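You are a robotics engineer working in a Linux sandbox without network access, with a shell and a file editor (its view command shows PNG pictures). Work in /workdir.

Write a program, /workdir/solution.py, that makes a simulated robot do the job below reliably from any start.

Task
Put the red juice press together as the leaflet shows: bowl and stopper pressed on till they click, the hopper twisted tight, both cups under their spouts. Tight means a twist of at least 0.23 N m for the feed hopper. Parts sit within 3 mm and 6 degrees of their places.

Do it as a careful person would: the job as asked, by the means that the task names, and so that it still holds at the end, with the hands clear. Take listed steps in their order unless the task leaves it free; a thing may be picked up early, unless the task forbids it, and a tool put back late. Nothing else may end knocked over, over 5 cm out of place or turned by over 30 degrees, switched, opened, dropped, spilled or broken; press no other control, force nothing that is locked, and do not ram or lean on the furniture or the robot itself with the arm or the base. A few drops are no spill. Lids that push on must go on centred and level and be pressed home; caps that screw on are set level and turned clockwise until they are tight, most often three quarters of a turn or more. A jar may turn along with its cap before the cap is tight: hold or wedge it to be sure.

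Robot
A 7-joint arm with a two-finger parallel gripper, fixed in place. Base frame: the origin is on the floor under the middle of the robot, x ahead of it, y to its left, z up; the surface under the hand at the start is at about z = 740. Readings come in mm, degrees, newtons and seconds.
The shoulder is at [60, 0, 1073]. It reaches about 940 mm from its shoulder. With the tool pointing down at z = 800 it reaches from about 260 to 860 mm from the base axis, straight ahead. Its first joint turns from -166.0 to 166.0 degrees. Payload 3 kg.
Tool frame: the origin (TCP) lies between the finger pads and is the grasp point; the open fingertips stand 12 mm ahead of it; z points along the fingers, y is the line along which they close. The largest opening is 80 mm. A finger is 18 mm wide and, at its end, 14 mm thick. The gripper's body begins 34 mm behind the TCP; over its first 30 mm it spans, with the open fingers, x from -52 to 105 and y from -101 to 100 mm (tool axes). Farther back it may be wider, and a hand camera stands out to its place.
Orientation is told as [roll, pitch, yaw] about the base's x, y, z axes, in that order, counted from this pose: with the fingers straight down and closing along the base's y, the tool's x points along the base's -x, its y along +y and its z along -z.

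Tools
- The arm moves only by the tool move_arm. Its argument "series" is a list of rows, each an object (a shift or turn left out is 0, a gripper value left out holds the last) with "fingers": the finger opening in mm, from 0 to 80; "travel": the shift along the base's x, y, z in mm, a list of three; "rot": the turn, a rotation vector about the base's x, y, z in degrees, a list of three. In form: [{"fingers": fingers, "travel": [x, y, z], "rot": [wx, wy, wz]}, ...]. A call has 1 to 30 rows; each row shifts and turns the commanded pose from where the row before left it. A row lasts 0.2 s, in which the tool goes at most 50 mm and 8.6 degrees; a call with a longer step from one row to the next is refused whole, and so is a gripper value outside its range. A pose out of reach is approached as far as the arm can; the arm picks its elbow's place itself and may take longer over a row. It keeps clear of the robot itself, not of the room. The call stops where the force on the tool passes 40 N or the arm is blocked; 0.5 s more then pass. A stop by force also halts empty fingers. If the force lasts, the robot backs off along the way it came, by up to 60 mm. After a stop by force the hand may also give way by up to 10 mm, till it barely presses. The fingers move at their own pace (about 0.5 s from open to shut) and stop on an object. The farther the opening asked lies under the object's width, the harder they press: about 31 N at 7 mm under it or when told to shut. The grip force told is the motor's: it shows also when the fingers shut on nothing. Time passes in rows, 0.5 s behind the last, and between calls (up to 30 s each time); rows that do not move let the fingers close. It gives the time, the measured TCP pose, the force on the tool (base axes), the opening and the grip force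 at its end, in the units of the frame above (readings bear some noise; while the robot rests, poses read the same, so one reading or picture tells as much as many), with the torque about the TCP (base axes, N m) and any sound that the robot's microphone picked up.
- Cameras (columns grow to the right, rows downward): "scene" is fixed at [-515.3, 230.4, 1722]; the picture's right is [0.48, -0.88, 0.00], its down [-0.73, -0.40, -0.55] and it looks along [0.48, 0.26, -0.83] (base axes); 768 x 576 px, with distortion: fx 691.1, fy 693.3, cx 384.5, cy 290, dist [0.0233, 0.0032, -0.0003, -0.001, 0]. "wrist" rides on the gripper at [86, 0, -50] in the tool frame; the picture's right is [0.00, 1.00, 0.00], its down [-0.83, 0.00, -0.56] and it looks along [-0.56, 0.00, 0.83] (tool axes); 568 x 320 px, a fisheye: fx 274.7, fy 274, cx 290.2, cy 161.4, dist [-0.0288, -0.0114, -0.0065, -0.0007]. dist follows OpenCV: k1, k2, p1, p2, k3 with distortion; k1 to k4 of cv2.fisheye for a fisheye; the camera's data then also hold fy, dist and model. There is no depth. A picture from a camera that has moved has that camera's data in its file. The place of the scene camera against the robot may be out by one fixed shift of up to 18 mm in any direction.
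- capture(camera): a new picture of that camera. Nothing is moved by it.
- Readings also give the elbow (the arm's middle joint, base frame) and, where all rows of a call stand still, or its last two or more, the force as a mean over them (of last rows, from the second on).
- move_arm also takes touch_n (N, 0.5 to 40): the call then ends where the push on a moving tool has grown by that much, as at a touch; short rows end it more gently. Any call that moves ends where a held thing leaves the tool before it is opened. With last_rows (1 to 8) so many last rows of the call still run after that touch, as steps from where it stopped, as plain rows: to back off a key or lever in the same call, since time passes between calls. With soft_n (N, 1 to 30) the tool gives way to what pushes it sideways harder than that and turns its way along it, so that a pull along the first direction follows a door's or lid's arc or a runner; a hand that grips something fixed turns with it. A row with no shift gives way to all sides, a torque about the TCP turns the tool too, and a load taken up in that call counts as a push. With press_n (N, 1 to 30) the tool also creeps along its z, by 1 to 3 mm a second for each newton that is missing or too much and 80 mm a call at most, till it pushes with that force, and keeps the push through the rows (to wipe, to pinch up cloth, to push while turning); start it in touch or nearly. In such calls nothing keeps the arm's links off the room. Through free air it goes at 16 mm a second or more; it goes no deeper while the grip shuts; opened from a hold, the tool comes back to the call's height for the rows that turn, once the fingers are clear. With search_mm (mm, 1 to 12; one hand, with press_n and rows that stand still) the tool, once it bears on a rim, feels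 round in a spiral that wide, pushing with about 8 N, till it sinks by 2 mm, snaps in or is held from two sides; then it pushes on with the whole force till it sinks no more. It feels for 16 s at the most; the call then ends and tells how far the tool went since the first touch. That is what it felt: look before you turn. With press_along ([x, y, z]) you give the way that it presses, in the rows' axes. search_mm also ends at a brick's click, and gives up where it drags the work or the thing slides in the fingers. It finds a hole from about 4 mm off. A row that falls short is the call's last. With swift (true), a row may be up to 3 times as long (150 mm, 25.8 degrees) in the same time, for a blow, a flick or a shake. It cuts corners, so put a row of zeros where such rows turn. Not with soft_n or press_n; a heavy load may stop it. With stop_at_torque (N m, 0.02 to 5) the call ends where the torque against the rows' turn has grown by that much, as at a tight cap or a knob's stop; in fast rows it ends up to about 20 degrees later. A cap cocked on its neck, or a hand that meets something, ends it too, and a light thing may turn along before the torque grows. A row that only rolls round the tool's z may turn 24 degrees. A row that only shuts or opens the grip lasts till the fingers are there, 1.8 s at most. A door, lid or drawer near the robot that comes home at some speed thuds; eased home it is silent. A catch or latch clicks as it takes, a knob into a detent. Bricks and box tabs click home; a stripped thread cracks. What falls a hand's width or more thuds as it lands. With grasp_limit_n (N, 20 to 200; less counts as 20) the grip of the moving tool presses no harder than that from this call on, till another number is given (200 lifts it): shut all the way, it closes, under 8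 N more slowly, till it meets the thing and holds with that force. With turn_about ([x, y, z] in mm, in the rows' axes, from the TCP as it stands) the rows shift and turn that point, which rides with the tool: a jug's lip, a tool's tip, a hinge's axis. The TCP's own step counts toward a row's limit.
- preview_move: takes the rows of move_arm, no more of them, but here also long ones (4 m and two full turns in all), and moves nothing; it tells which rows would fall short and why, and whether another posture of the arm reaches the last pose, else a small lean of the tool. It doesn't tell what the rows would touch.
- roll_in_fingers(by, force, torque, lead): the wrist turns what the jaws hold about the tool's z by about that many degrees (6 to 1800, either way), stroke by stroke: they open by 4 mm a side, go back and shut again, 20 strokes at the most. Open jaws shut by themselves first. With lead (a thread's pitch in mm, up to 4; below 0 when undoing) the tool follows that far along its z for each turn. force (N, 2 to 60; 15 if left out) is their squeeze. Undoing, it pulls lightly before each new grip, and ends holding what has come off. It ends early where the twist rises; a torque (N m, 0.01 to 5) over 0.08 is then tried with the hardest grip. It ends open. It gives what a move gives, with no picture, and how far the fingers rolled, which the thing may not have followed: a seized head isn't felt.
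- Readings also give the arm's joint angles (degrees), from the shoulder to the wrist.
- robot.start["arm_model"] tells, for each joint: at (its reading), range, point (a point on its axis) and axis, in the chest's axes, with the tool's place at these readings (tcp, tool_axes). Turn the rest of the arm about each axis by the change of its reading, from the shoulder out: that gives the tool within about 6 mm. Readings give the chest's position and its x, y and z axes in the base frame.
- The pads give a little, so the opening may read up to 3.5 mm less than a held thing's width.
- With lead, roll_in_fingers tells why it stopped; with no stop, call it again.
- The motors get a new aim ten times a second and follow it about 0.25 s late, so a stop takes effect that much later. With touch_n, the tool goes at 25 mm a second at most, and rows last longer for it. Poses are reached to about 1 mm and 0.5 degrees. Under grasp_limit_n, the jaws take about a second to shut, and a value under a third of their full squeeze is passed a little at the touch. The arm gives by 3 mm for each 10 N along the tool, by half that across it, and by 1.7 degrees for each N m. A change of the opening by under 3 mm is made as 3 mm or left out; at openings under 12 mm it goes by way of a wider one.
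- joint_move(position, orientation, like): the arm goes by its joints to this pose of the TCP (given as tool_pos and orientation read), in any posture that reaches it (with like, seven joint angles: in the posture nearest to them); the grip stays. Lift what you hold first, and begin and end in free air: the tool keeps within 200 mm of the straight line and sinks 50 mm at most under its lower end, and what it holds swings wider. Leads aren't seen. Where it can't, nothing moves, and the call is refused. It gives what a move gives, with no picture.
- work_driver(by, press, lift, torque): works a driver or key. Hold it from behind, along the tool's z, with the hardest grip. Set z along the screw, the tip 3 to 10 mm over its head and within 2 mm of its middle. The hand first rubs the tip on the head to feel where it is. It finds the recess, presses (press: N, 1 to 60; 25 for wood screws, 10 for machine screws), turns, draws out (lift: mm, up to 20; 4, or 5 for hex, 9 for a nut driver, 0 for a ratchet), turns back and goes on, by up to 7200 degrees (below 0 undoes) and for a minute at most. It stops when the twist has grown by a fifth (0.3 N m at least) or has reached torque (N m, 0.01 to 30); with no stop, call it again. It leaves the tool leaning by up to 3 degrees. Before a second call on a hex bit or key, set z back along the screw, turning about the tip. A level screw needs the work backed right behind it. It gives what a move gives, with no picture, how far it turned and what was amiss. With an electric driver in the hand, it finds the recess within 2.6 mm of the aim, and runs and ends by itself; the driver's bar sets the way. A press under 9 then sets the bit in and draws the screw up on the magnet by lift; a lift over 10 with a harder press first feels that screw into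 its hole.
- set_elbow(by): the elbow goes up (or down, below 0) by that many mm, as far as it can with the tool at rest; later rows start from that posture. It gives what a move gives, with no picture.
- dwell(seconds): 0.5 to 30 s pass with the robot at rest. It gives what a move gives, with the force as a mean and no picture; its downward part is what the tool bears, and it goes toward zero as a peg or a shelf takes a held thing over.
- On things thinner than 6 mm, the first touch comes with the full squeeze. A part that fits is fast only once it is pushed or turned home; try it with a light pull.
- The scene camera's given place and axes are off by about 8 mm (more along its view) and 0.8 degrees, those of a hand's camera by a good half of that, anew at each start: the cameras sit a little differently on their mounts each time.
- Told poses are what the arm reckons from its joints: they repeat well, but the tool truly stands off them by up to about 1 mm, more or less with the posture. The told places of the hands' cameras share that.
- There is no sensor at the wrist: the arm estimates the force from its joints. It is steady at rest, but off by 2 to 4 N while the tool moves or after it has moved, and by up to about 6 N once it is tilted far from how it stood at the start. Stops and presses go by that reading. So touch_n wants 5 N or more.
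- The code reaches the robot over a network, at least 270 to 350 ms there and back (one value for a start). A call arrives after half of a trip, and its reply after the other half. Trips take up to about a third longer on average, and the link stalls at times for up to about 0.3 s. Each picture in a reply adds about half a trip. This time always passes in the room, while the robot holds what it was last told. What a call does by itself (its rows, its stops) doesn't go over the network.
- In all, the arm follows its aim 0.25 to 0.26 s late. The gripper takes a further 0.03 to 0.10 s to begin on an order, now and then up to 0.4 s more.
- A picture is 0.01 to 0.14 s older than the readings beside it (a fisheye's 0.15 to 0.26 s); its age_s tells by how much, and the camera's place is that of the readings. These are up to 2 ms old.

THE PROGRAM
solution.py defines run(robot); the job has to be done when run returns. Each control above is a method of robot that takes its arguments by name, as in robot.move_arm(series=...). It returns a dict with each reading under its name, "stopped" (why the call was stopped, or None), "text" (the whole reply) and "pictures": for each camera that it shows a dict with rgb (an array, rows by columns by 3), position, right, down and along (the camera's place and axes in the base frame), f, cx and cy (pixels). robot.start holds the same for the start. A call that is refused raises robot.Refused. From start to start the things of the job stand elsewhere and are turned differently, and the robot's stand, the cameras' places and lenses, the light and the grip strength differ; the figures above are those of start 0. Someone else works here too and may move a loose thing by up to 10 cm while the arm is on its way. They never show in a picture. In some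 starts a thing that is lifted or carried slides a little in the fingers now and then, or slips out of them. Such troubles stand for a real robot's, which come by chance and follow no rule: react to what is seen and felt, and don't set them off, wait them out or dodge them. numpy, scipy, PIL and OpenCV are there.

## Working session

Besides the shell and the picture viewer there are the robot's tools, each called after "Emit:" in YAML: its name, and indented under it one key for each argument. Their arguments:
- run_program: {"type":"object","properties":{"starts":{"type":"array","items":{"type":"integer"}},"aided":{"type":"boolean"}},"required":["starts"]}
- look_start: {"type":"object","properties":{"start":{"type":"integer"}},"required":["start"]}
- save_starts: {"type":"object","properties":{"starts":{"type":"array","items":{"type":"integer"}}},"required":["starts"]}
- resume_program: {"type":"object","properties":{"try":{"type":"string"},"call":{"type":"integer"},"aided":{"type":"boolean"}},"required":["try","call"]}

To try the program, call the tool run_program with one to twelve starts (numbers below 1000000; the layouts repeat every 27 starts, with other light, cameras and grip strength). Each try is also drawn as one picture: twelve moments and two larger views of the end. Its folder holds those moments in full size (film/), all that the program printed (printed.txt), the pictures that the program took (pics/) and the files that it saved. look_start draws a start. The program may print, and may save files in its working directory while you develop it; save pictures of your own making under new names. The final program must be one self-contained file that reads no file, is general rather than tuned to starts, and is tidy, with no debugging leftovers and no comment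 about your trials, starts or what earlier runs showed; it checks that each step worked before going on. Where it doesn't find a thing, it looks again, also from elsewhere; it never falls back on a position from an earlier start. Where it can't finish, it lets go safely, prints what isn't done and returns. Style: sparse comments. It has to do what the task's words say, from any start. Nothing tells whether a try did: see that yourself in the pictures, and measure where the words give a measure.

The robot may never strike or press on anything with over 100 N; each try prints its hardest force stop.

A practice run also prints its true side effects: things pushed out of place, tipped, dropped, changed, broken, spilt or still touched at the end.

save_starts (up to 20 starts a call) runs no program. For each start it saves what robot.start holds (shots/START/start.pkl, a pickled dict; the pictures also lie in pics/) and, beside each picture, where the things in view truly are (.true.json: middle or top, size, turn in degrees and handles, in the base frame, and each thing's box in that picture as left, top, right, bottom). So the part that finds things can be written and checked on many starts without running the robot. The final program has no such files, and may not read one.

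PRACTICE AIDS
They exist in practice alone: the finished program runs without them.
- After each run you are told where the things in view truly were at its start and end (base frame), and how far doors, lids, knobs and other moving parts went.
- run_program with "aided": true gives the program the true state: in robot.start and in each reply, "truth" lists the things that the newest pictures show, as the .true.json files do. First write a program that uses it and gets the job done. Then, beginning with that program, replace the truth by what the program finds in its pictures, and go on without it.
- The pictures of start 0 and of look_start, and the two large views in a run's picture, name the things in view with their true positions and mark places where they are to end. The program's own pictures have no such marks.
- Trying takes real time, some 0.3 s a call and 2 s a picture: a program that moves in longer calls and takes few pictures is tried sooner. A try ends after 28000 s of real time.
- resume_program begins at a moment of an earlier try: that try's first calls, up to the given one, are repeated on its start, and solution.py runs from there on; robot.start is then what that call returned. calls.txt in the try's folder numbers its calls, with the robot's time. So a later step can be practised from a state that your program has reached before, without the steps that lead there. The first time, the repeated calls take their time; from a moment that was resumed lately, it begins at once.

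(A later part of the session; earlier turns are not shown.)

```bash
cd /workdir; cat src/6_parts.py src/7_bench.py
```

```text
# ---------------------------------------------------------------- the parts

class Grip:
    """A place on a part for the pads, which meet it so far ahead of the TCP. Inner grips spread the fingers."""

    def __init__(self, height, width, cost=0.0, radius=0.0, ahead=0.0, inner=False):
        self.height, self.width, self.cost, self.radius, self.ahead, self.inner = height, width, cost, radius, ahead, inner
        self.loose = width - 22 if inner else min(80, width + 20)
        self.tight = min(80, width + 9) if inner else 0

    def grasp(self, lean):
        return backed(pose((0, self.radius, self.height), tool_axes(0, lean)), self.ahead)

    def suits(self, shape, lean):
        T = self.grasp(lean)
        coming = min(shape.distance(carry(backed(T, by), hand_skin(self.loose, 3))).min() for by in (0, 8, 16, 28))
        holding = shape.distance(carry(T, hand_skin(self.width + (-9 if self.inner else 7), 3))).min()
        return coming > 2 and holding > 0 and (abs(lean) <= 25 or not self.inner)


class Part:
    """The seat is its place on the motor; it comes into that from so far above. Rests are the tilts that it can lie at."""

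    def __init__(self, name, shape, seat=(0, 0, 0), entry=0, grips=(), rests=(), plain=None):
        self.name, self.shape, self.seat, self.entry, self.grips, self.rests = name, shape, pose(seat), entry, grips, rests
        self.plain, self.is_keyed = plain or shape, shape is BOWL
        self.rim = {BOWL: 2, STRAINER: 4, AUGER: 17}.get(shape, entry)
        self.pose, self.home, self.lost_at, self.seated = None, None, None, False
        self.is_fast = shape not in (BOWL, HOPPER, STOPPER)

    @property
    def middle(self):
        return carry(self.pose, self.shape.middle)

    @property
    def top(self):
        return carry(self.pose, 2 * self.shape.middle)

    @cached_property
    def holds(self):
        leans = np.r_[-170:-50:10, -50:50:5, 50:181:10]
        return [(grip, lean) for grip in self.grips for lean in leans if grip.suits(self.plain, lean)]


def wall_grips(height, radius, thickness, cost, ahead=3):
    return [Grip(height, thickness, cost, side * radius, ahead) for side in (-1, 1)]


def leaflet_steps():
    cup = [Grip(49, 55.6), Grip(57, 56.2, 0.7), Grip(64, 56.4, 1.5), Grip(36, 54.6, 1), Grip(10, 52.6, 4)]
    bowl = [Grip(71, 75.8, ahead=6, inner=True), Grip(73, 75.8, 1, ahead=7, inner=True), *wall_grips(75, 53.9, 3.2, 8)]
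    cage = [Grip(62, 65.9, ahead=5, inner=True), *wall_grips(63, 48.6, 4.7, 8), *wall_grips(3, 48.6, 4.7, 10)]
    strainer = [Grip(69, 51, ahead=2, inner=True), *wall_grips(69, 42.1, 6.2, 8), Grip(12, 69, 10, ahead=4)]
    return [
        Part('juice cup', JUICE_CUP, (*GREEN_RING, 12), 7, cup, (88, 180)),
        Part('pulp cup', PULP_CUP, (*GREY_RING, 12), 7, cup, (88, 180)),
        Part('bowl', BOWL, (0, 0, 98), 30, bowl, (90, 180), PLAIN_BOWL),
        Part('wiper cage', CAGE, (0, 0, 103), 77, cage, (90, 180)),
        Part('strainer', STRAINER, (0, 0, 103), 77, strainer, (79, 180)),
        Part('auger', AUGER, (0, 0, 111), 69, [Grip(66, 13.5, ahead=4), Grip(67, 13.5, 1, ahead=6), Grip(22, 55, 6, ahead=4)], (70, 90, 116), PLAIN_AUGER),
        Part('hopper', HOPPER, (0, 0, 172), 10, [Grip(54, 48.3), Grip(70, 55, 6, ahead=3)], (118,)),
        Part('pusher', PUSHER, (0, 0, 188), 58, [Grip(73, 26.8, ahead=4), Grip(74, 26.8, 1, ahead=6), Grip(30, 38.6, 5), Grip(8, 38.6, 6)], (80, 130, 180)),
        Part('stopper', STOPPER, (*SOCKET, 117), 8, [Grip(17, 17.6, ahead=7.5), Grip(13, 17.6, 6, ahead=9)], (90, 180))]


# ---------------------------------------------------------------- what stands where

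class Bench:
    def __init__(self, kinematics):
        self.kinematics, self.area = kinematics, None
        self.motor, self.leaflet, self.parts = Part('motor', MOTOR), Part('leaflet', LEAFLET), leaflet_steps()
        self.bowl, self.hopper, self.stopper = (next(p for p in self.parts if p.shape is shape) for shape in (BOWL, HOPPER, STOPPER))

    def things(self, but=None):
        return [thing for thing in (self.motor, self.leaflet, *self.parts) if thing.pose is not None and thing is not but]

    def seat(self, part):
        return self.motor.pose @ part.seat

    def shift_motor(self, T):
        for part in self.parts:
            if part.seated:
                part.pose = T @ inverse(self.motor.pose) @ part.pose
        self.motor.pose = T

    def fence(self, points):
        """The hand keeps over the area between the shoulder and these points, as walls may stand beyond it."""
        self.area = ConvexHull(np.vstack([points, self.kinematics.shoulder])[:, :2]).equations

    def outside(self, points):
        return (points[..., :2] @ self.area[:, :2].T + self.area[:, 2]).max(-1)

    def clearance(self, points, but=None, most=40):
        """For each set of points, how near it comes to any thing."""
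        nearest = np.full(points.shape[:-1], most, np.float32)
        low, high = points.min(-2), points.max(-2)
        for thing in self.things(but):
            middle, size = thing.middle, thing.shape.size + most
            for i in np.flatnonzero(apart(np.clip(middle, low, high), middle) < size):
                near = apart(points[i], middle) < size
                distance = thing.shape.distance(carry(inverse(thing.pose), points[i, near]))
                nearest[i, near] = np.minimum(nearest[i, near], distance)
        return nearest.min(-1)

    def judge(self, tools, body, but=None, floor=BOARD, room=2.5, rise=0):
        """The cost of each tool pose; infinite if it is out of reach, also when raised, or the body has no room."""
        cost, lean = np.full(len(tools), np.inf), between(tools[:, :3, 2], -UP)
        good = np.flatnonzero((lean < 52) & (tools[:, 2, 3] + (tools[:, 2, :3] @ body.T).min(1) > floor + 1))
        if len(good):
            raised = tools[good] + np.outer([0, 0, rise, 0], [0, 0, 0, 1])
            spare = self.kinematics.solve(np.vstack([tools[good], raised]))[1].reshape(2, -1).min(0)
            good, spare = good[spare > 0], spare[spare > 0]
        if len(good):
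            points = carry(np.float32(tools[good]), body)
            clear = self.clearance(points, but, room + 14)
            cost[good] = np.where(clear > room, (lean[good] / 15) ** 2 + (room + 14 - clear) / 4 + np.maximum(12 - spare, 0) / 4
                                  + np.maximum(self.outside(points[:, ::7]).max(1) - 60, 0) / 12, np.inf)
        return cost

    def viewpoints(self, point, count, distance, body, subject=None, aside=0.0):
        """Tool poses from which the camera sees the point from different sides."""
        bearing, tools, costs = heading(point - self.kinematics.shoulder), [], []
        for yaw, lean, further in product(range(-90, 200, 30), (-14, 0, 14), (0, 60, 140)):
            R = tool_axes(bearing + yaw, lean)
            sight = R @ unit(CAMERA[:3, 2] + [0, aside, 0])
            tools.append(pose(point - (distance + further) * sight - R @ CAMERA[:3, 3], R))
            costs.append(further / 35)
        tools = np.array(tools)
        sights = carry(tools, CAMERA[None, :3, 3])[:, 0] - point
        costs = costs + self.judge(tools, body, floor=850, room=25) + np.where(self.outside(carry(tools, body[::7])).max(1) > 90, np.inf, 0)
        if subject:
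            costs += 5 * (self.clearance(point + sights[:, None] * np.linspace(0.1, 1, 40)[:, None], subject) < 4)
        chosen = []
        while len(chosen) < count and np.isfinite(costs).any():
            chosen.append(costs.argmin())
            costs += 8 * np.exp(-(between(sights, sights[chosen[-1]]) / 35) ** 2)
            costs[chosen[-1]] = np.inf
        return [tools[i] for i in sorted(chosen)]

    def detect(self, part, views, centre, reach, any_way_up=True, ruled_out=()):
        """The best match for the part within reach of the centre, as a score and a pose."""
        shape, shifts = part.plain, grid(80, 8)
        stances = [(0, 0)] + [(tilt, h) for tilt in part.rests * any_way_up for h in range(0, 360, 20 if tilt < 180 else 360)]
        tiles = grid(reach + 70, 160) + [*centre[:2], 745]
        tiles = tiles[apart(tiles[:, :2], self.kinematics.shoulder[:2]) < 1020]
        if not len(tiles):
            return 0.0, None
        places = (tiles[:, None] + shifts).reshape(-1, 3)
        scores = np.array([np.concatenate([scan(shape, shifted(shape.resting(*stance), tile), shifts, views, 3) for tile in tiles])
                           for stance in stances])
        scores[:, apart(places[:, :2], centre[:2]) > reach] = 0
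        for place in ruled_out:
            scores[:, apart(places[:, :2], place[:2]) < 30] = 0
        best, least = (0.0, None), max(0.55 * scores.max(), 0.04)
        for _ in range(6):
            which, where = np.unravel_index(scores.argmax(), scores.shape)
            if scores[which, where] < least:
                break
            alike = [stances[which][0] == tilt and abs(wrap(h - stances[which][1])) < 50 for tilt, h in stances]
            scores[np.ix_(alike, apart(places, places[where]) < 30)] = 0
            T = self.settle(part, views, places[where], *stances[which])
            if self.has_room(part, T):
                best = max(best, (match(part.shape, T, views), T), key=lambda found: found[0])
        return best

    def has_room(self, part, T):
        points = carry(T, np.vstack([part.plain.middle, part.plain.skin[::5]]))
        for thing in self.things(part):
            if thing is not self.leaflet and apart(points[0, :2], thing.middle[:2]) < 0.55 * thing.shape.size:
                return False
        behind = self.leaflet.pose is not None and (np.abs(carry(inverse(self.leaflet.pose), points[0])[:2] - [0, 80]) < [220, 170]).all()
        return not behind

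    def settle(self, part, views, place, tilt, towards):
        """The exact pose of a part that lies about so."""
        shape = part.plain
        if tilt % 180:
            stances = [(tilt + more, towards + by, z) for more, by, z in product((-7, 0, 7), (-10, 0, 10), (TABLE, BOARD))]
        else:
            stances = [(tilt, 0, TABLE), (tilt, 0, BOARD)]
            stances += [(tilt + more, h, TABLE) for more in (8, 17) if more > shape.least_tilt for h in range(0, 360, 45)]
        _, T = best_match(shape, [shifted(shape.resting(t, h), [*place[:2], z]) for t, h, z in stances], grid(12, 3), views, 2)
        if not part.shape.is_round:
            _, T = best_match(part.shape, [T @ pose(axes=rz(yaw)) for yaw in range(0, 360, 10)], grid(3, 3), views, 2)
        return self.refine(part, T, nearest_views(views, place, 6))

    @staticmethod
    def refine(part, T, views, reaches=(6, 3)):
        """Fits a loose part; one that is nearly level is taken to stand flat on the table or a board."""
        shape, twist = part.shape, 0 if part.shape.is_round else 5
        T, _ = fit(shape, T, views, [3, 3, 3, 4, 4, twist], reaches, frame=T[:3, :3])
        up = UP * np.sign(T[2, 2])
        if between(T[:3, 2], up) < shape.least_tilt:
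            axes, middle = turn(swing(T[:3, 2], up)) @ T[:3, :3], carry(T, shape.middle)
            level = TABLE if middle[2] - shape.middle[2] < (TABLE + BOARD) / 2 - 1 else BOARD
            if abs(middle[2] - shape.middle[2] - level) < 6:
                middle[2] = level + shape.middle[2]
            T, _ = fit(shape, pose(middle - axes @ shape.middle, axes), views, [3, 3, 0.3, 0, 0, twist], (3, 3))
        return T

    def plan(self, part, goals, rise, steepest=180, banned=()):
        """A grip, the tool's pose on the part and one of the goals, such that it can be taken and put there."""
        holds = [(grip, lean, yaw) for grip, lean in part.holds if abs(lean) <= steepest for yaw in range(0, 360, 15)]
        grasps = np.array([pose(axes=rz(yaw)) @ grip.grasp(lean) for grip, lean, yaw in holds])
        costs = np.array([grip.cost + (min(abs(lean), 45) / 20) ** 2 for grip, lean, _ in holds])
        tools = part.pose @ grasps
        for tool in banned:
            costs += 6 * (np.linalg.norm(turn_of(tools[:, :3, :3] @ tool[:3, :3].T), axis=1) < 25)
        for grip in part.grips:
            these = np.array([hold[0] is grip for hold in holds])
            costs[these] += self.judge(tools[these], hand_skin(grip.loose), part, carry(part.pose, part.shape.skin)[:, 2].min(), rise=120)
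        order = [i for i in np.argsort(costs) if np.isfinite(costs[i])]
        if not part.is_keyed:
            order = list({holds[i][:2]: i for i in reversed(order)}.values())
            order.sort(key=costs.__getitem__)
        best, batch = (np.inf, None), 240 // max(len(goals), 1)
        for first in range(0, len(order) * bool(goals), batch):
            some = order[first:first + batch]
            if costs[some[0]] + min(extra for _, extra in goals) + 1 > best[0]:
                break
            for grip in {holds[i][0] for i in some}:
                pairs = [(i, goal, extra) for i in some if holds[i][0] is grip for goal, extra in goals]
                totals = self.judge_places(part, grip, np.array([goal @ grasps[i] for i, goal, _ in pairs]), rise)
                totals += [costs[i] + extra for i, _, extra in pairs]
                i, goal, _ = pairs[totals.argmin()]
                best = min(best, (totals.min(), (grip, grasps[i], goal)), key=lambda entry: entry[0])
        return best[1]

    def judge_places(self, part, grip, tools, rise):
        tools = tools + np.outer([0, 0, 7 if part.shape is CAGE else 1, 0], [0, 0, 0, 1])
        return self.judge(tools, hand_skin(grip.loose), part, TABLE, rise=rise)

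    def seat_goals(self, part):
        return [(self.seat(part) @ pose(axes=rz(yaw)), 0.0) for yaw in range(0, 360, 360 if part.is_keyed else 15)]

    def rest_goals(self, part, tilt):
        """Free places on the table for the part at that tilt."""
        places = grid(700, 35) + [*self.motor.pose[:2, 3], BOARD + 20]
        radius = apart(places[:, :2], self.kinematics.shoulder[:2])
        loose = np.array([p.home for p in self.parts if p.home is not None])
        edges = ConvexHull(np.vstack([loose, self.motor.middle])[:, :2]).equations
        good = ((places[:, :2] @ edges[:, :2].T + edges[:, 2]).max(1) < -45) & (radius > 400) & (radius < 740)
        places, radius = places[good], radius[good]
        room = self.clearance(places[:, None], part, 160) - part.shape.size
        costs = np.where(room > 10, np.maximum(90 - room, 0) / 20 + np.abs(radius - 600) / 100
                         + apart(places[:, None, :2], loose[:, :2]).min(1) / 40, np.inf)
        goals = []
        while len(goals) < 4 * 12 and np.isfinite(costs).any():
            i = costs.argmin()
            for h in range(0, 360, 30):
                T = pose(axes=rz(h)) @ part.shape.resting(tilt, 0)
                goals.append((shifted(T, [*places[i, :2], BOARD]), costs[i]))
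            costs[apart(places, places[i]) < 80] = np.inf
        if not tilt:
            return goals
        onward = np.full(len(goals), np.inf)
        for grip, lean in part.holds:
            if 40 <= lean <= 50 and not grip.inner:
                tools = np.array([goal @ pose(axes=rz(yaw)) @ grip.grasp(lean) for goal, _ in goals for yaw in (0, 180)])
                onward = np.minimum(onward, self.judge(tools, hand_skin(grip.loose), part, room=10).reshape(-1, 2).min(1))
        return [(goal, cost + min(more, 30)) for (goal, cost), more in zip(goals, onward)]
```

```bash
cd /workdir; sed -n 1,290p src/8_job.py
```

```text
# ---------------------------------------------------------------- the job

class Job:
    def __init__(self, robot):
        self.robot, self.arm, self.mount = robot, Arm(robot), np.zeros(6)
        self.bench = Bench(self.arm.kinematics)
        self.held, self.grip, self.in_hand = None, None, None

    # ------------------------------------------------------------ moving

    def body(self):
        """The hand and what it holds, as points in tool axes."""
        hand = hand_skin(round(self.arm.reply['opening']))
        return np.vstack([hand, np.float32(carry(self.in_hand, self.held.shape.skin))]) if self.held else hand

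    def routes(self, goal):
        """Ways over everything, the lowest first: straight up, then round the shoulder to above the goal."""
        start, body, rises = self.arm.aim, self.body(), (0, 25, 55, 90, 130, 180, 240, 310)

        def is_clear(poses):
            points = carry(np.float32(poses), body)
            return points[..., 2].min() > 850 and self.bench.clearance(points, self.held, 25).min() > 20

        ups, downs = ([shifted(T, UP * rise) for rise in rises if is_clear([shifted(T, UP * rise)])] for T in (start, goal))
        for up, down in sorted(product(ups, downs), key=lambda ends: ends[0][2, 3] + ends[1][2, 3]):
            if is_clear(self.arm.arc(up, down, 4)):
                yield [up, *self.arm.arc(up, down)]

    def way_to(self, goal, beyond=()):
        return next((way for way in islice(self.routes(goal), 3) if self.arm.can_follow([*way, goal, *beyond])), None)

    def follow(self, way, goal):
        arm, speed = self.arm, 25 if self.held else 40
        if apart(way[0][:3, 3], arm.aim[:3, 3]) > 1 and arm.move(way[0], speed=speed) or arm.move(*way[1:], speed=speed):
            raise Trouble('the arm was stopped on its way')
        arm.sync(arm.tool)
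        if way[-1][2, 3] - goal[2, 3] > 1 or not arm.is_at(goal, 3):
            if arm.move(goal, speed=10, touch_n=8):
                raise Trouble('something is in the way')
            arm.sync(arm.tool)
        if not arm.is_at(goal, 4):
            raise Trouble('the arm fell short')

    def travel(self, goal, beyond=()):
        """Goes to a pose in free air, in a posture from which the poses beyond are in reach."""
        way = self.way_to(goal, beyond)
        if way is None:
            self.change_posture(goal)
            way = self.way_to(goal, beyond)
        if way is None:
            raise Trouble('the arm finds no way there')
        self.follow(way, goal)

    def change_posture(self, goal):
        arm = self.arm

        def high(T):
            place = arm.kinematics.shoulder + polar(np.clip(arm.distance(T[:3, 3]), 430, 600), arm.bearing(T[:3, 3]))
            return pose([*place[:2], 1130], T[:3, :3])

        arm.move(shifted(arm.aim, UP * np.clip(1090 - arm.aim[2, 3], 0, 300)))
        arm.move(high(arm.aim))
        if not arm.change_posture(high(goal), arm.kinematics.solve(high(goal)[None])[0][0]):
            arm.change_posture(high(goal))

    # ------------------------------------------------------------ looking

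    def picture(self):
        return View(self.arm.capture('wrist'), self.mount, self.arm.tool, self.arm.reply['opening'])

    def look_at(self, point, count, distance, subject=None):
        tools = self.bench.viewpoints(point, count, distance, self.body(), subject, 0.6 if self.held else 0.0)
        views = []
        for tool in tools if self.arm.reply['joint angles'][6] > -45 else tools[::-1]:
            way = self.way_to(tool)
            if way is None:
                continue
            self.follow(way, tool)
            views.append(self.picture())
            if self.held:
                views[-1].mask(carry(views[-1].tool @ self.in_hand, self.held.shape.skin))
        if len(views) < min(2, len(tools)):
            for tool in tools[:2]:
                self.travel(tool)
                views.append(self.picture())
        return views

    def search_motor(self, views, near, reach):
        poses = [pose([*near[:2], TABLE], rz(yaw)) for yaw in range(0, 360, 10)]
        _, T = best_match(MOTOR, poses, grid(reach, 8), views, 4)
        return fit(MOTOR, T, views, [10, 10, 2, 0, 0, 6], (16, 8))

    def find_motor(self):
        arm, bench = self.arm, self.bench
        for swerve in (0, 35, -70, 35):
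            if swerve:
                self.travel(turned(arm.aim, swerve, arm.kinematics.shoulder))
            for spot in red_spots(arm.capture('scene'), 795)[:2]:
                bearing = arm.bearing(spot)
                bench.fence([spot + polar(260, bearing + side) for side in (-100, 100)])
                views = self.look_at(spot, 3, 330)
                T, quality = self.search_motor(views, spot, 130)
                debug('motor', T, quality, match(MOTOR, T, views))
                if quality > 0.3:
                    bench.motor.pose = T
                    return views
        raise Trouble('the motor was not found')

    def find_leaflet(self, views):
        place = self.bench.motor.pose[:3, 3]
        bearing = self.arm.bearing(place)
        poses = [pose(tile + place + polar(250, bearing), rz(bearing + yaw)) for tile in grid(400, 180) for yaw in range(-150, -29, 6)]
        score, T = best_match(LEAFLET, poses, grid(90, 12), views, 5)
        debug('leaflet', T, score)
        if score > 0.06:
            self.bench.leaflet.pose = fit(LEAFLET, T, views, [15, 15, 1, 0, 0, 5], (16, 8))[0]

    def sweep(self):
        """Pictures of the table to either side of the motor."""
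        place = self.bench.motor.pose[:3, 3]
        bearing = self.arm.bearing(place)
        return [view for side in (-98, 98) for view in self.look_at(place + polar(300, bearing + side, 40), 3, 360)]

    def survey(self):
        """Finds everything, and how the camera sits on its mount."""
        bench = self.bench
        views = self.find_motor()
        place = bench.motor.pose[:3, 3]
        bearing = self.arm.bearing(place)
        bench.fence([place + polar(radius, bearing + side) for radius, side in ((300, -100), (170, -30), (170, 30), (300, 100))])
        views += self.sweep()
        self.find_leaflet(views)
        views += self.look_at(place + UP * 55, 5, 240)
        bench.motor.pose, quality = fit(MOTOR, bench.motor.pose, views, [8, 8, 1.2, 0, 0, 4, 4, 4, 5, 0.6, 0.6, 0.6], (12, 8, 5, 3, 3))
        debug('calibrated', bench.motor.pose, quality, self.mount)
        for view in views:
            view.mask_fingers()
        for part in sorted(bench.parts, key=lambda part: part.shape in (PULP_CUP, PUSHER, CAGE)):
            score, T = bench.detect(part, views, place, 720, False)
            if score > 0.1:
                part.pose, part.home = T, carry(T, part.shape.middle)
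            debug('survey', part, T, score)
        homes = [part.home for part in bench.parts if part.home is not None]
        bench.fence(homes + [place + polar(110, angle) for angle in range(0, 360, 45)])

    def locate(self, part):
        """Finds a loose part exactly; gives the pictures that show it."""
        bench, ruled_out = self.bench, []
        for _ in range(6):
            if part.pose is None:
                self.search(part, ruled_out)
            expected = part.middle
            views = self.look_at(expected, 3, 150 if part.shape is STOPPER else 210, part)
            score, T = bench.detect(part, views, expected, 135)
            debug('locate', part, T, score)
            part.pose = T if score > 0.15 else None
            if part.pose is None:
                ruled_out.append(expected)
                part.lost_at = None if len(ruled_out) > 1 else expected
            elif apart(part.middle, expected) < 30:
                self.check_neighbours(part, views)
                return views
        raise Trouble('it was not found')

    def search(self, part, ruled_out):
        bench = self.bench
        for centre, reach in [(part.lost_at, 260)] * (part.lost_at is not None) + [(bench.motor.middle, 760)]:
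            if reach < 300:
                views = self.look_at(np.r_[centre[:2], 770], 4, 330)
            else:
                views = self.sweep() + self.look_at(centre, 4, 330)
            score, part.pose = bench.detect(part, views, centre, reach, ruled_out=ruled_out)
            debug('search', part, part.pose, score)
            if score > 0.1:
                return
        part.pose = None
        raise Trouble('it was not found')

    def check_neighbours(self, part, views):
        for other in self.bench.parts:
            if other is part or other.seated or other.pose is None or apart(other.middle, part.middle) > 300:
                continue
            score = match(other.shape, other.pose, views)
            if score < 0.15:
                better, T = self.bench.detect(other, views, other.middle, 125, False)
                if better > max(0.15, 1.5 * score):
                    other.pose = T
                    debug('neighbour', other, T, better, score)

    def check_motor(self, count=3):
        """Looks at the press and follows it if it has moved."""
        bench = self.bench
        for _ in range(3):
            views = self.look_at(bench.motor.pose[:3, 3] + UP * 80, count, 250)
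            T, quality = fit(MOTOR, bench.motor.pose, views, [2, 2, 0.3, 0, 0, 1], (6, 3, 3))
            debug('check motor', T, quality)
            if quality > 0.4:
                bench.shift_motor(T)
                return views
            T, quality = self.search_motor(views, bench.motor.pose[:3, 3], 130)
            if quality > 0.3:
                bench.shift_motor(T)
        raise Trouble('the motor is not where it was')

    def inspect(self):
        """Measures how the part sits in the fingers; it is taken to have stayed there unless it clearly has not."""
        view, part = self.picture(), self.held
        tool = view.tool
        self.arm.sync(tool)
        placing = tool @ self.in_hand, [view]
        T, quality = fit(part.shape, *placing, [0.4, 0.15, 0.15, 0.1, 0.2, 0.3], (3, 3), tool[:3, 3], tool[:3, :3])
        slid, better = fit(part.shape, *placing, [4, 0.5, 4, 1, 6, 2], (24, 10, 4, 3), tool[:3, 3], tool[:3, :3])
        debug('inspect', part, T, quality, inverse(tool) @ T @ inverse(self.in_hand), slid, better, inverse(tool) @ slid @ inverse(self.in_hand))
        self.in_hand = inverse(tool) @ (slid if better > max(0.25, 1.2 * quality + 0.02) else T)
        view.mask(carry(tool @ self.in_hand, part.shape.skin))
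        return view

    # ------------------------------------------------------------ handling

    def pick(self, part, grip, grasp, views):
        arm = self.arm
        arm.fingers(grip.loose)
        self.travel(backed(part.pose @ grasp, 45), [part.pose @ grasp])
        view = self.picture()
        debug('aim', (view.tool - arm.aim)[:3, 3], (arm.tool - arm.aim)[:3, 3])
        arm.sync(view.tool)
        T, quality = fit(part.shape, part.pose, [view], [3, 3, 0.5, 0, 0, 0], (8, 3))
        debug('before grasp', part, T, quality, match(part.shape, T, [view]), T[:3, 3] - part.pose[:3, 3])
        if quality < 0.25 or apart(T[:3, 3], part.pose[:3, 3]) > 4:
            raise Trouble('it has moved')
        part.pose = self.bench.refine(part, part.pose, views + [view], (3,))
        debug('grasp', part, part.pose)
        tool = part.pose @ grasp
        arm.move(backed(tool, 38), speed=5)
        blocked = arm.touch(tool[:3, 3], 5) and not arm.is_at(tool, 2.5)
        if not blocked:
            arm.fingers(grip.tight)
        debug('gripped', arm.reply['opening'], arm.force)
        if blocked or abs(arm.reply['opening'] - grip.width) > 3.5:
            arm.fingers(grip.loose)
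            arm.move(backed(arm.aim, 45), speed=15)
            raise Trouble('the grasp did not take')
        self.held, self.grip, self.in_hand, arm.held_width = part, grip, inverse(grasp), arm.reply['opening']
        if arm.move(shifted(arm.aim, UP * 25), speed=8):
            raise Trouble('it is caught')
        self.inspect()

    def let_go(self):
        arm, part = self.arm, self.held
        part.pose, self.held, arm.held_width = arm.tool @ self.in_hand, None, None
        arm.fingers(self.grip.loose)
        arm.sync(arm.tool)
        arm.move(backed(arm.aim, 45), speed=12)

    def height_over(self, goal):
        return (self.arm.tool @ self.in_hand)[2, 3] - goal[2, 3]

    def bring(self, goal, height):
        """Holds the part that high over the goal; gives the picture taken there."""
        self.travel(shifted(goal, UP * height) @ inverse(self.in_hand), [goal @ inverse(self.in_hand)])
        return self.inspect()

    def square_up(self, goal, height):
        tool = goal @ inverse(self.in_hand)
        if not np.isfinite(self.bench.judge_places(self.held, self.grip, shifted(tool, UP * 4)[None], 0)[0]):
            raise Trouble('it has slid too far in the fingers')
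        self.arm.move(shifted(tool, UP * height), speed=10)

    def lower(self, goal, force=6, least=-12):
        """Lowers the part till it touches, or to the least height; tells how high it is then over the goal."""
        self.arm.touch(self.arm.aim[:3, 3] - UP * (self.height_over(goal) - least), 3, force)
        debug('lowered', self.height_over(goal), self.arm.force, bool(self.arm.reply['stopped']))
        return self.height_over(goal)

    def set_down(self, goal):
        self.bring(goal, 30)
        self.square_up(goal, 25)
        self.lower(goal)
        self.let_go()

    def feel_in(self, goal):
        """Lowers the part to its seat; where it meets a rim, it is lifted and tried a little to the side."""
        arm, part, middle = self.arm, self.held, self.arm.aim
        # The hopper is let go just above its thread, which would otherwise jerk the bowl out of its catch.
        least = 5.8 if part.shape is HOPPER else -12
        allowed = {CAGE: 9, AUGER: 19, HOPPER: 7, STOPPER: 3.2}.get(part.shape, 2.8) + 1.2 * (part.seat[2, 3] > 100 and not self.bowl_is_fast)
        height = self.lower(goal, 6, least)
        if height > allowed:
```

```bash
cd /workdir; sed -n 290,530p src/8_job.py; cat dev/harness.py dev/lib.py dev/build.sh dev/s.sh dev/mkresume.py dev/exp.py
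```

```text
        if height > allowed:
            height = self.lower(goal, 10, least)
        for radius, angle in product((1.3, 2.6), (0, 180, 60, 240, 120, 300)):
            if height <= allowed or height < part.rim - 3 or (part.shape is STOPPER and arm.popped):
                break
            up = shifted(arm.aim, UP * 5)
            arm.move(up, pose([*(middle[:3, 3] + polar(radius, angle))[:2], up[2, 3]], middle[:3, :3]), speed=5)
            height = self.lower(goal, 6, least)
        return height <= allowed

    def turn_onto_shaft(self, goal):
        arm = self.arm
        sense = 1 if arm.reply['joint angles'][6] > -45 else -1
        for angle in (24, 24, 24, -12, 12, -24, -24):
            height = self.height_over(goal)
            if height > 1.8:
                arm.twist(angle * sense * (1 if height > 10 else -0.4), (arm.aim @ self.in_hand)[:3, 3], 8, 0.3)
        arm.ease_off()
        debug('auger', self.height_over(goal))
        return self.height_over(goal) < 2.8

    def insert(self, part, goal):
        """Brings the part in the hand to its seat and lets go of it."""
        arm, bench = self.arm, self.bench
        offset = inverse(bench.motor.pose) @ goal
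        for again in range(3):
            view = self.bring(goal, part.entry + 25)
            T, quality = fit(MOTOR, bench.motor.pose, [view], [2, 2, 0.3, 0, 0, 1], (6, 3))
            debug('motor', T, quality, T[:3, 3] - bench.motor.pose[:3, 3])
            if again or quality < 0.25 or apart(T[:3, 3], bench.motor.pose[:3, 3]) > 3:
                self.check_motor()
                goal = bench.motor.pose @ offset
                self.bring(goal, part.entry + 25)
            self.square_up(goal, part.entry + 15)
            snaps = arm.snaps
            is_in = self.feel_in(goal)
            if is_in and part.shape is AUGER:
                is_in = self.turn_onto_shaft(goal)
            if part.shape is BOWL:
                arm.popped = False
            if is_in and part.shape in (BOWL, STOPPER):
                if arm.snaps == snaps and not arm.popped:
                    arm.press(32)
                part.is_fast = arm.snaps > snaps
                is_in = part.is_fast or part.shape is STOPPER or again == 2
            if is_in:
                debug('inserted', part, arm.tool @ self.in_hand, self.height_over(goal))
                self.let_go()
                part.pose = goal
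                return
            arm.move(shifted(arm.aim, UP * (part.entry + 15 - self.height_over(goal))), speed=8)
            if part.shape is STOPPER and arm.popped:
                break
        raise Trouble('it does not go in')

    # ------------------------------------------------------------ making things fast

    @property
    def bowl_is_fast(self):
        return self.bench.bowl.is_fast and not self.arm.popped

    def best_tool(self, tools, opening, but=None):
        costs = self.bench.judge(np.array(tools), hand_skin(opening), but, room=0.5, rise=40)
        if not np.isfinite(costs).any():
            raise Trouble('the hand has no room')
        return tools[costs.argmin()]

    def push(self, part):
        """Presses on the part's top with the fingertips; tells whether a catch took."""
        arm, opening, snaps = self.arm, 44 if part.shape is HOPPER else 0, self.arm.snaps
        tool = self.best_tool([backed(pose(part.top + UP * 3, tool_axes(yaw, lean)), 12 + 9 * np.tan(np.radians(abs(lean))))
                               for yaw in range(0, 360, 15) for lean in (-20, -10, 0, 10, 20)], opening)
        arm.fingers(opening)
        self.travel(shifted(tool, UP * 25), [tool])
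        if arm.touch(tool[:3, 3] - UP * 10, 3) and arm.snaps == snaps:
            arm.press(33)
        arm.move(shifted(tool, UP * 25), speed=10)
        return arm.snaps > snaps

    def take_hopper(self, angle):
        """Grips the hopper's tube so that it can be turned by that angle; gives its axis."""
        arm, hopper = self.arm, self.bench.hopper
        axis = hopper.pose[:3, 3]
        yaws = arm.bearing(axis) + 40 - angle / 2 + np.array([0] if abs(angle) > 100 else [0, -40, 40, -80, 80])
        tool = self.best_tool([pose(axis + UP * 55, tool_axes(yaw, lean)) for yaw in yaws for lean in range(-45, 46, 9)], 80, hopper)
        arm.fingers(80)
        self.travel(backed(tool, 50), [turned(tool, share * angle, axis) for share in (0, 0.5, 1)])
        view = self.picture()
        arm.sync(view.tool)
        T, quality = fit(HOPPER, hopper.pose, [view], [1, 1, 2, 0, 0, 0], (6, 3))
        debug('hopper', hopper, T, quality)
        if quality < 0.3 or apart(T[:2, 3], axis[:2]) > 3:
            raise Trouble('the hopper is not on the bowl')
        correction = (T[:3, 3] - axis) * [0.6, 0.6, 0]
        arm.move(backed(shifted(tool, correction), 45))
        if arm.touch(tool[:3, 3] + correction, 5):
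            arm.move(backed(tool, 50), speed=12)
            raise Trouble('the fingers do not go round the hopper')
        arm.fingers(0)
        debug('gripped', arm.reply['opening'], arm.force, arm.reply['torque'])
        return axis + correction

    def leave_hopper(self):
        arm = self.arm
        arm.ease_off()
        arm.fingers(80)
        arm.sync(arm.tool)
        arm.move(backed(arm.aim, 50), speed=12)

    def bowl_error(self):
        """The angle by which the bowl has to be turned for its spouts to stand over the cups."""
        views, seat = self.check_motor(4), self.bench.seat(self.bench.bowl)
        _, T = best_match(BOWL, [seat @ pose(axes=rz(yaw)) for yaw in range(-180, 180, 4)], np.zeros((1, 3)), views, 2)
        T, _ = fit(BOWL, T, views, [0.5, 0.5, 1, 0, 0, 4], (4, 3))
        debug('bowl', self.bench.bowl, T)
        return wrap(heading(seat[:3, 0]) - heading(T[:3, 0]))

    def secure_bowl(self):
        """If the bowl's catch is open: turns the bowl straight by its hopper, lifts it to cock the catch and presses it home."""
        arm, bench = self.arm, self.bench
        for _ in range(3):
            if self.bowl_is_fast:
                return
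            angle = self.bowl_error()
            axis = self.take_hopper(angle)
            start = arm.aim
            arm.move(shifted(start, UP * 5), speed=3)
            if abs(angle) > 1.5:
                arm.move(*[turned(arm.aim, share * angle, axis) for share in np.linspace(0, 1, int(abs(angle) / 4) + 2)[1:]])
            arm.touch(arm.aim[:3, 3] - UP * 6, 1.5)
            self.leave_hopper()
            arm.popped = False
            bench.bowl.is_fast = self.push(max((part for part in bench.parts if part.seated), key=lambda part: part.top[2]))

    def creep_tight(self, axis, torque):
        """Turns the hopper slowly onto its stop, which is only believed when it is met twice."""
        arm, stopped_at = self.arm, None
        for _ in range(7):
            if arm.twist(-12, axis, 7, torque, 0.4):
                if stopped_at is not None and arm.is_at(stopped_at, 3):
                    return True
                stopped_at = arm.tool
            if arm.popped:
                break
        return False

    def tighten(self):
        arm, hopper = self.arm, self.bench.hopper
        for first, torque in enumerate((0.34, 0.34, 0.3, 0.27)):
            axis = self.take_hopper(-160)
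            if not first:
                arm.twist(-78, axis, 7, 0.5)
            hopper.is_fast = bool(first or self.bowl_is_fast) and self.creep_tight(axis, torque) or hopper.is_fast
            self.leave_hopper()
            if hopper.is_fast and self.bowl_is_fast:
                return
            self.secure_bowl()

    def verify(self, part):
        views = self.check_motor()
        seat = self.bench.seat(part)
        yaw = seat @ pose(axes=rz(0 if part.is_keyed else heading(part.pose[:3, 0]) - heading(seat[:3, 0])))
        T, quality = fit(part.plain if part.shape is AUGER else part.shape, yaw, views, [3, 3, 3, 3, 3, 3 * part.is_keyed], (8, 3))
        debug('verify', part, T, quality, T[:3, 3] - seat[:3, 3], between(T[:3, 2], UP), match(part.shape, T, views))
        part.pose, part.seated = seat, True

    def fit_part(self, part, banned):
        """One try at a step; a part that cannot go straight to its seat is put down in a better way first."""
        bench = self.bench
        views = self.locate(part)
        plan = bench.plan(part, bench.seat_goals(part), part.entry + 40, 35, banned)
        direct = plan is not None
        tilt = between(part.pose[:3, 2], UP)
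        for rest in [0] + [rest for rest in part.rests if rest < min(tilt + 15, 180)]:
            plan = plan or bench.plan(part, bench.rest_goals(part, rest), 60, banned=banned)
        if plan is None:
            raise Trouble('the hand cannot take it where it is')
        grip, grasp, goal = plan
        debug('plan', direct, grip.height, grip.radius, between(grasp[:3, 2], -UP), part.pose @ grasp, goal @ grasp)
        banned.append(part.pose @ grasp)
        self.pick(part, grip, grasp, views)
        banned.pop()
        if not direct:
            return self.set_down(goal)
        self.insert(part, goal)
        self.verify(part)

    def make_fast(self, part):
        if part.shape is HOPPER and not part.is_fast:
            self.tighten()
        if self.bench.hopper.seated:
            self.secure_bowl()
        for _ in range(3):
            if part.shape is STOPPER and self.bowl_is_fast and not part.is_fast:
                part.is_fast = self.push(part)

    def recover(self):
        """Leaves the hand empty and in free air."""
        arm, part = self.arm, self.held
        if part and arm.held_width is None:
            part.pose, part.lost_at, self.held = None, (arm.tool @ self.in_hand)[:3, 3], None
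            arm.fingers(self.grip.loose)
            arm.note(self.robot.dwell(seconds=2))
        elif part:
            for tilt in (0, *part.rests):
                goals = [goal for goal, _ in self.bench.rest_goals(part, tilt)]
                costs = self.bench.judge_places(part, self.grip, np.array(goals) @ inverse(self.in_hand), 60)
                if np.isfinite(costs).any():
                    return self.set_down(goals[costs.argmin()])

    def assemble(self):
        self.survey()
        for part in self.bench.parts:
            banned = []
            for _ in range(10):
                try:
                    if self.held:
                        self.recover()
                    if not part.seated:
                        if self.bench.hopper.seated:
                            self.secure_bowl()
                        self.fit_part(part, banned)
                    if part.seated:
                        self.make_fast(part)
                        break
                except Trouble as trouble:
                    print(f'{part.name}: {trouble}')
            else:
                return


def run(robot):
    job = Job(robot)
    try:
        job.assemble()
    except Trouble as trouble:
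        print(trouble)
    left = [part.name for part in job.bench.parts if not (part.seated and part.is_fast) or (part.shape is BOWL and job.arm.popped)]
    print('Not done: ' + ', '.join(left) if left else 'The juice press is assembled.')


# ================= development harness (not part of the final program)
import pickle as _pk, time as _tm
_TN={'juice cup':'juice cup','pulp cup':'pulp cup','bowl':'juicing bowl','wiper cage':'wiper cage','strainer':'strainer basket','auger':'auger','hopper':'feed hopper','pusher':'pusher','stopper':'spout stopper','motor':'juicer motor'}
_S={'truth':{},'log':[],'job':None,'t0':_tm.process_time(),'n':0,'events':[]}
_F=open('debug.txt','w'); _print=print
def print(*a): _print(*a); _print(*a,file=_F,flush=True)
def _dbg(*a): _print(*a,file=_F,flush=True)
def _fmt(a,part):
    if isinstance(a,Part): return a.name
    if isinstance(a,np.ndarray) and a.shape==(4,4):
        s=f'<{a[:3,3].round(1)} {turn_of(a[:3,:3]).round(1) if a[2,2]>0 else np.r_[yaw_and_swing(a[:3,:3])[0],yaw_and_swing(a[:3,:3])[1][:2]].round(1)}'
        t=_S['truth'].get(_TN[part.name]) if part is not None and part.name in _TN else None
        if t and a[2,3]>500:
            off={'motor':[0,-27,64],'bowl':[0,-11,41]}.get(part.name,part.shape.middle)
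            s+=f" err{(carry(a,np.array(off,float))-t['centre']).round(1)} tilt {between(a[:3,2],UP):.0f}/{t['tilt']}"+(f" yaw {wrap(heading(a[:3,0])-t['yaw']):.1f}" if part.name in('motor','bowl') else '')
        return s+'>'
    if isinstance(a,np.ndarray): return str(a.round(2))
    if isinstance(a,(float,np.floating)): return f'{a:.2f}'
    return str(a)
def debug(*args):
    job=_S['job']; part=next((a for a in args if isinstance(a,Part)),job.bench.motor if args[0] in('motor','calibrated','check motor') else None)
    _S['events'].append((len(_S['log']),[a.name if isinstance(a,Part) else a.copy() if isinstance(a,np.ndarray) else a for a in args],None if job.in_hand is None else job.in_hand.copy(),[(t.pose,t.home,t.seated) for t in (job.bench.motor,job.bench.leaflet,*job.bench.parts)],job.bench.area))
    _dbg(f"  [{_S['n']} p{len(_S['log'])} {job.arm.reply['time']:.0f}s c{_tm.process_time()-_S['t0']:.0f}]",*[_fmt(a,part) for a in args])
def _watch(r):
    job=_S['job']
    if job is None or not job.held or 'tool_pos' not in r or not r.get('truth'): _S['rel']=None if job is None or not job.held else _S.get('rel'); return
    t=next((t for t in r['truth'] if t['name']==_TN[job.held.name]),None)
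    if t is None: return
    R=Rotation.from_euler('xyz',r['orientation'],degrees=True).as_matrix()@FINGERS_DOWN; rel=(np.array(t['centre'])-r['tool_pos'])@R
    if _S.get('rel') is not None and apart(rel,_S['rel'])>2.5: _dbg('    SLIDE',job.held.name,_S['n'],(rel-_S['rel']).round(1),'tilt',t['tilt'],'z',t['centre'][2]); _S['rel']=rel
    if _S.get('rel') is None: _S['rel']=rel
class _Spy:
    def __init__(s,robot): s._r=robot; s.start=robot.start; s.Refused=robot.Refused
    def __getattr__(s,name):
        f=getattr(s._r,name)
        def call(**kw):
            _S['n']+=1; r=f(**kw)
            if isinstance(r,dict):
                for t in r.get('truth',[]) or []: _S['truth'][t['name']]=t
                _watch(r)
                if name=='capture':
                    a=_S['job'].arm; c=r['pictures'][kw['camera']]
                    _S['log'].append((kw['camera'],dict(c,rgb=cv2.imencode('.png',c['rgb'])[1]),r.get('truth',[]),a.tool,a.reply['opening']))
                if r.get('heard'): _dbg('    HEARD',r['heard'],_S['n'])
                if r.get('stopped') and 'as much as' not in r['stopped']: _dbg('    STOP',r['stopped'][:90],_S['n'])
                if name=='joint_move': _dbg('    joint_move',r['joint angles'])
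                if name=='preview_move' and 'would fall short' in r: _dbg('    short:',str(r['would fall short'])[:150])
            return r
        return call
_run,_init=run,Job.__init__
def _init2(self,robot): _init(self,robot); _S['job']=self
Job.__init__=_init2
def run(robot):
    np.set_printoptions(suppress=True,linewidth=200)
    try: _run(_Spy(robot))
    finally: _pk.dump((_S['log'],_S['events'],_S['job'].mount,{k:v for k,v in robot.start.items() if k!='pictures'}),open('log2.pkl','wb'))
import glob,pickle,sys,time,os
_src=''.join(open(f).read() for f in sorted(glob.glob('/workdir/src/*.py')))
exec(compile(_src,'solution','exec'))
def debug(*a): pass
np.set_printoptions(suppress=True,precision=2,linewidth=200)
NAMES={'juicer motor':MOTOR,'juice cup':JUICE_CUP,'pulp cup':PULP_CUP,'juicing bowl':BOWL,'wiper cage':CAGE,'strainer basket':STRAINER,'auger':AUGER,'feed hopper':HOPPER,'pusher':PUSHER,'spout stopper':STOPPER,'juicer leaflet':LEAFLET}
def tpose(t):
    R=rz(t['yaw']); c=np.array(t['centre']); off={'juicer motor':[0,27,0],'juicing bowl':[0,11,0]}.get(t['name'],[0,0,0])
    c=c+R@off; c[2]=t['foot_top_z'][0]; return pose(c,R)
def loadlog(f,mount=None):
    log,st=pickle.load(open(f,'rb')); mount=np.zeros(6) if mount is None else mount; truth={}
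    for l in log: truth.update({t['name']:t for t in l[2]})
    return [(l[0],View(l[1],mount,l[3],l[4])) for l in log if l[1]['model']=='fisheye'],truth,mount,st
def draw(v,items,k=2,gain=1.3):
    im=np.clip(v.lens['rgb'][...,::-1]*gain*(0.6+0.4*v.free[...,None]),0,255).astype(np.uint8); im=cv2.resize(im,None,fx=k,fy=k,interpolation=cv2.INTER_CUBIC)
    for sh,T,*col in items:
        p,_=sh.outline(carry(inverse(T),v.place))
        for u in v.project(carry(T,p)): cv2.circle(im,tuple(int(a) for a in np.round(((u+.5)*k-.5)*8)),6,col[0] if col else (255,0,255),-1,cv2.LINE_AA,3)
    return np.ascontiguousarray(im[::-1,::-1])
def sheet(ims,cols,out='/workdir/dev/a.png'):
    ims=list(ims)
    while len(ims)%cols: ims.append(ims[0]*0)
    cv2.imwrite(out,np.vstack([np.hstack(ims[i:i+cols]) for i in range(0,len(ims),cols)]))

class Log:
    def __init__(s,run):
        s.log,s.events,s.mount,s.start=pickle.load(open(f'/workdir/runs/{run}/log2.pkl','rb'))
    def view(s,p):
        l=s.log[p-1]; return View(dict(l[1],rgb=cv2.imdecode(l[1]['rgb'],1)),s.mount,l[3],l[4])
    def truth(s,p):
        t={}
        for l in s.log[:p]: t.update({x['name']:x for x in l[2]})
        return t
    def bench(s,p,which=-1):
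        e=[e for e in s.events if e[0]<=p][which]; b=Bench(Kinematics(s.start)); b.area=e[4]
        for t,(T,h,sd) in zip((b.motor,b.leaflet,*b.parts),e[3]): t.pose,t.home,t.seated=T,h,sd
        return b
cd /workdir; cat src/*.py dev/harness.py $1 > solution.py; python -m pyflakes solution.py 2>/dev/null; python -c "import ast;ast.parse(open('solution.py').read())"
# usage: s.sh run pattern
grep -E "$2" /workdir/runs/$1/debug.txt | sed -E 's/ +/ /g; s/\[ /[/g; s/stopped in row/row/' | cut -c1-${3:-200}
exec(open('/workdir/dev/lib.py').read())
import base64
L=Log(sys.argv[1]); e=[e for e in L.events if ' '.join(str(x) for x in e[1][:2]).startswith(sys.argv[2])][int(sys.argv[3]) if len(sys.argv)>3 else 0]
state=[(T,h,sd) for T,h,sd in e[3]]
blob=base64.b64encode(pickle.dumps((L.start,L.mount,state,e[4]))).decode()
open('/workdir/dev/resume.py','w').write(f'''
import base64
_st,_mount,_state,_area=_pk.loads(base64.b64decode("{blob}"))
_K=Kinematics
def Kinematics(start): return _K(_st)
def _survey(self):
    b=self.bench; self.mount[:]=_mount; b.area=_area
    for t,(T,h,sd) in zip((b.motor,b.leaflet,*b.parts),_state): t.pose,t.home,t.seated=T,h,sd
    for p in b.parts:
        if p.name=="{e[1][1]}" and "{e[1][0]}"=="verify": p.pose,p.seated=b.seat(p),True
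    for p in b.parts: p.is_fast=p.is_fast or (p.seated and p.name!='{e[1][1]}')
    self.arm.note(self.robot.move_arm(series=[{{}}])); self.arm.aim=self.arm.tool
Job.survey=_survey
''')
import numpy as np
def mk(robot):
    def R(rows,tag='',**kw):
        r=robot.move_arm(series=rows,**kw)
        T={t['name']:t for t in r.get('truth',[])}
        s=' '.join(f"{n.split()[-1]}{T[n]['centre']}y{T[n]['yaw']:.0f}t{T[n]['tilt']}" for n in('juicing bowl','feed hopper') if n in T)
        print(tag,r['tool_pos'],r['orientation'],'F',r['ft_force'],'Tz',r['torque'][2],r['opening'],(r['stopped'] or '')[:22],r.get('heard') or '',s.replace('.0',''))
        return r
    return R
```

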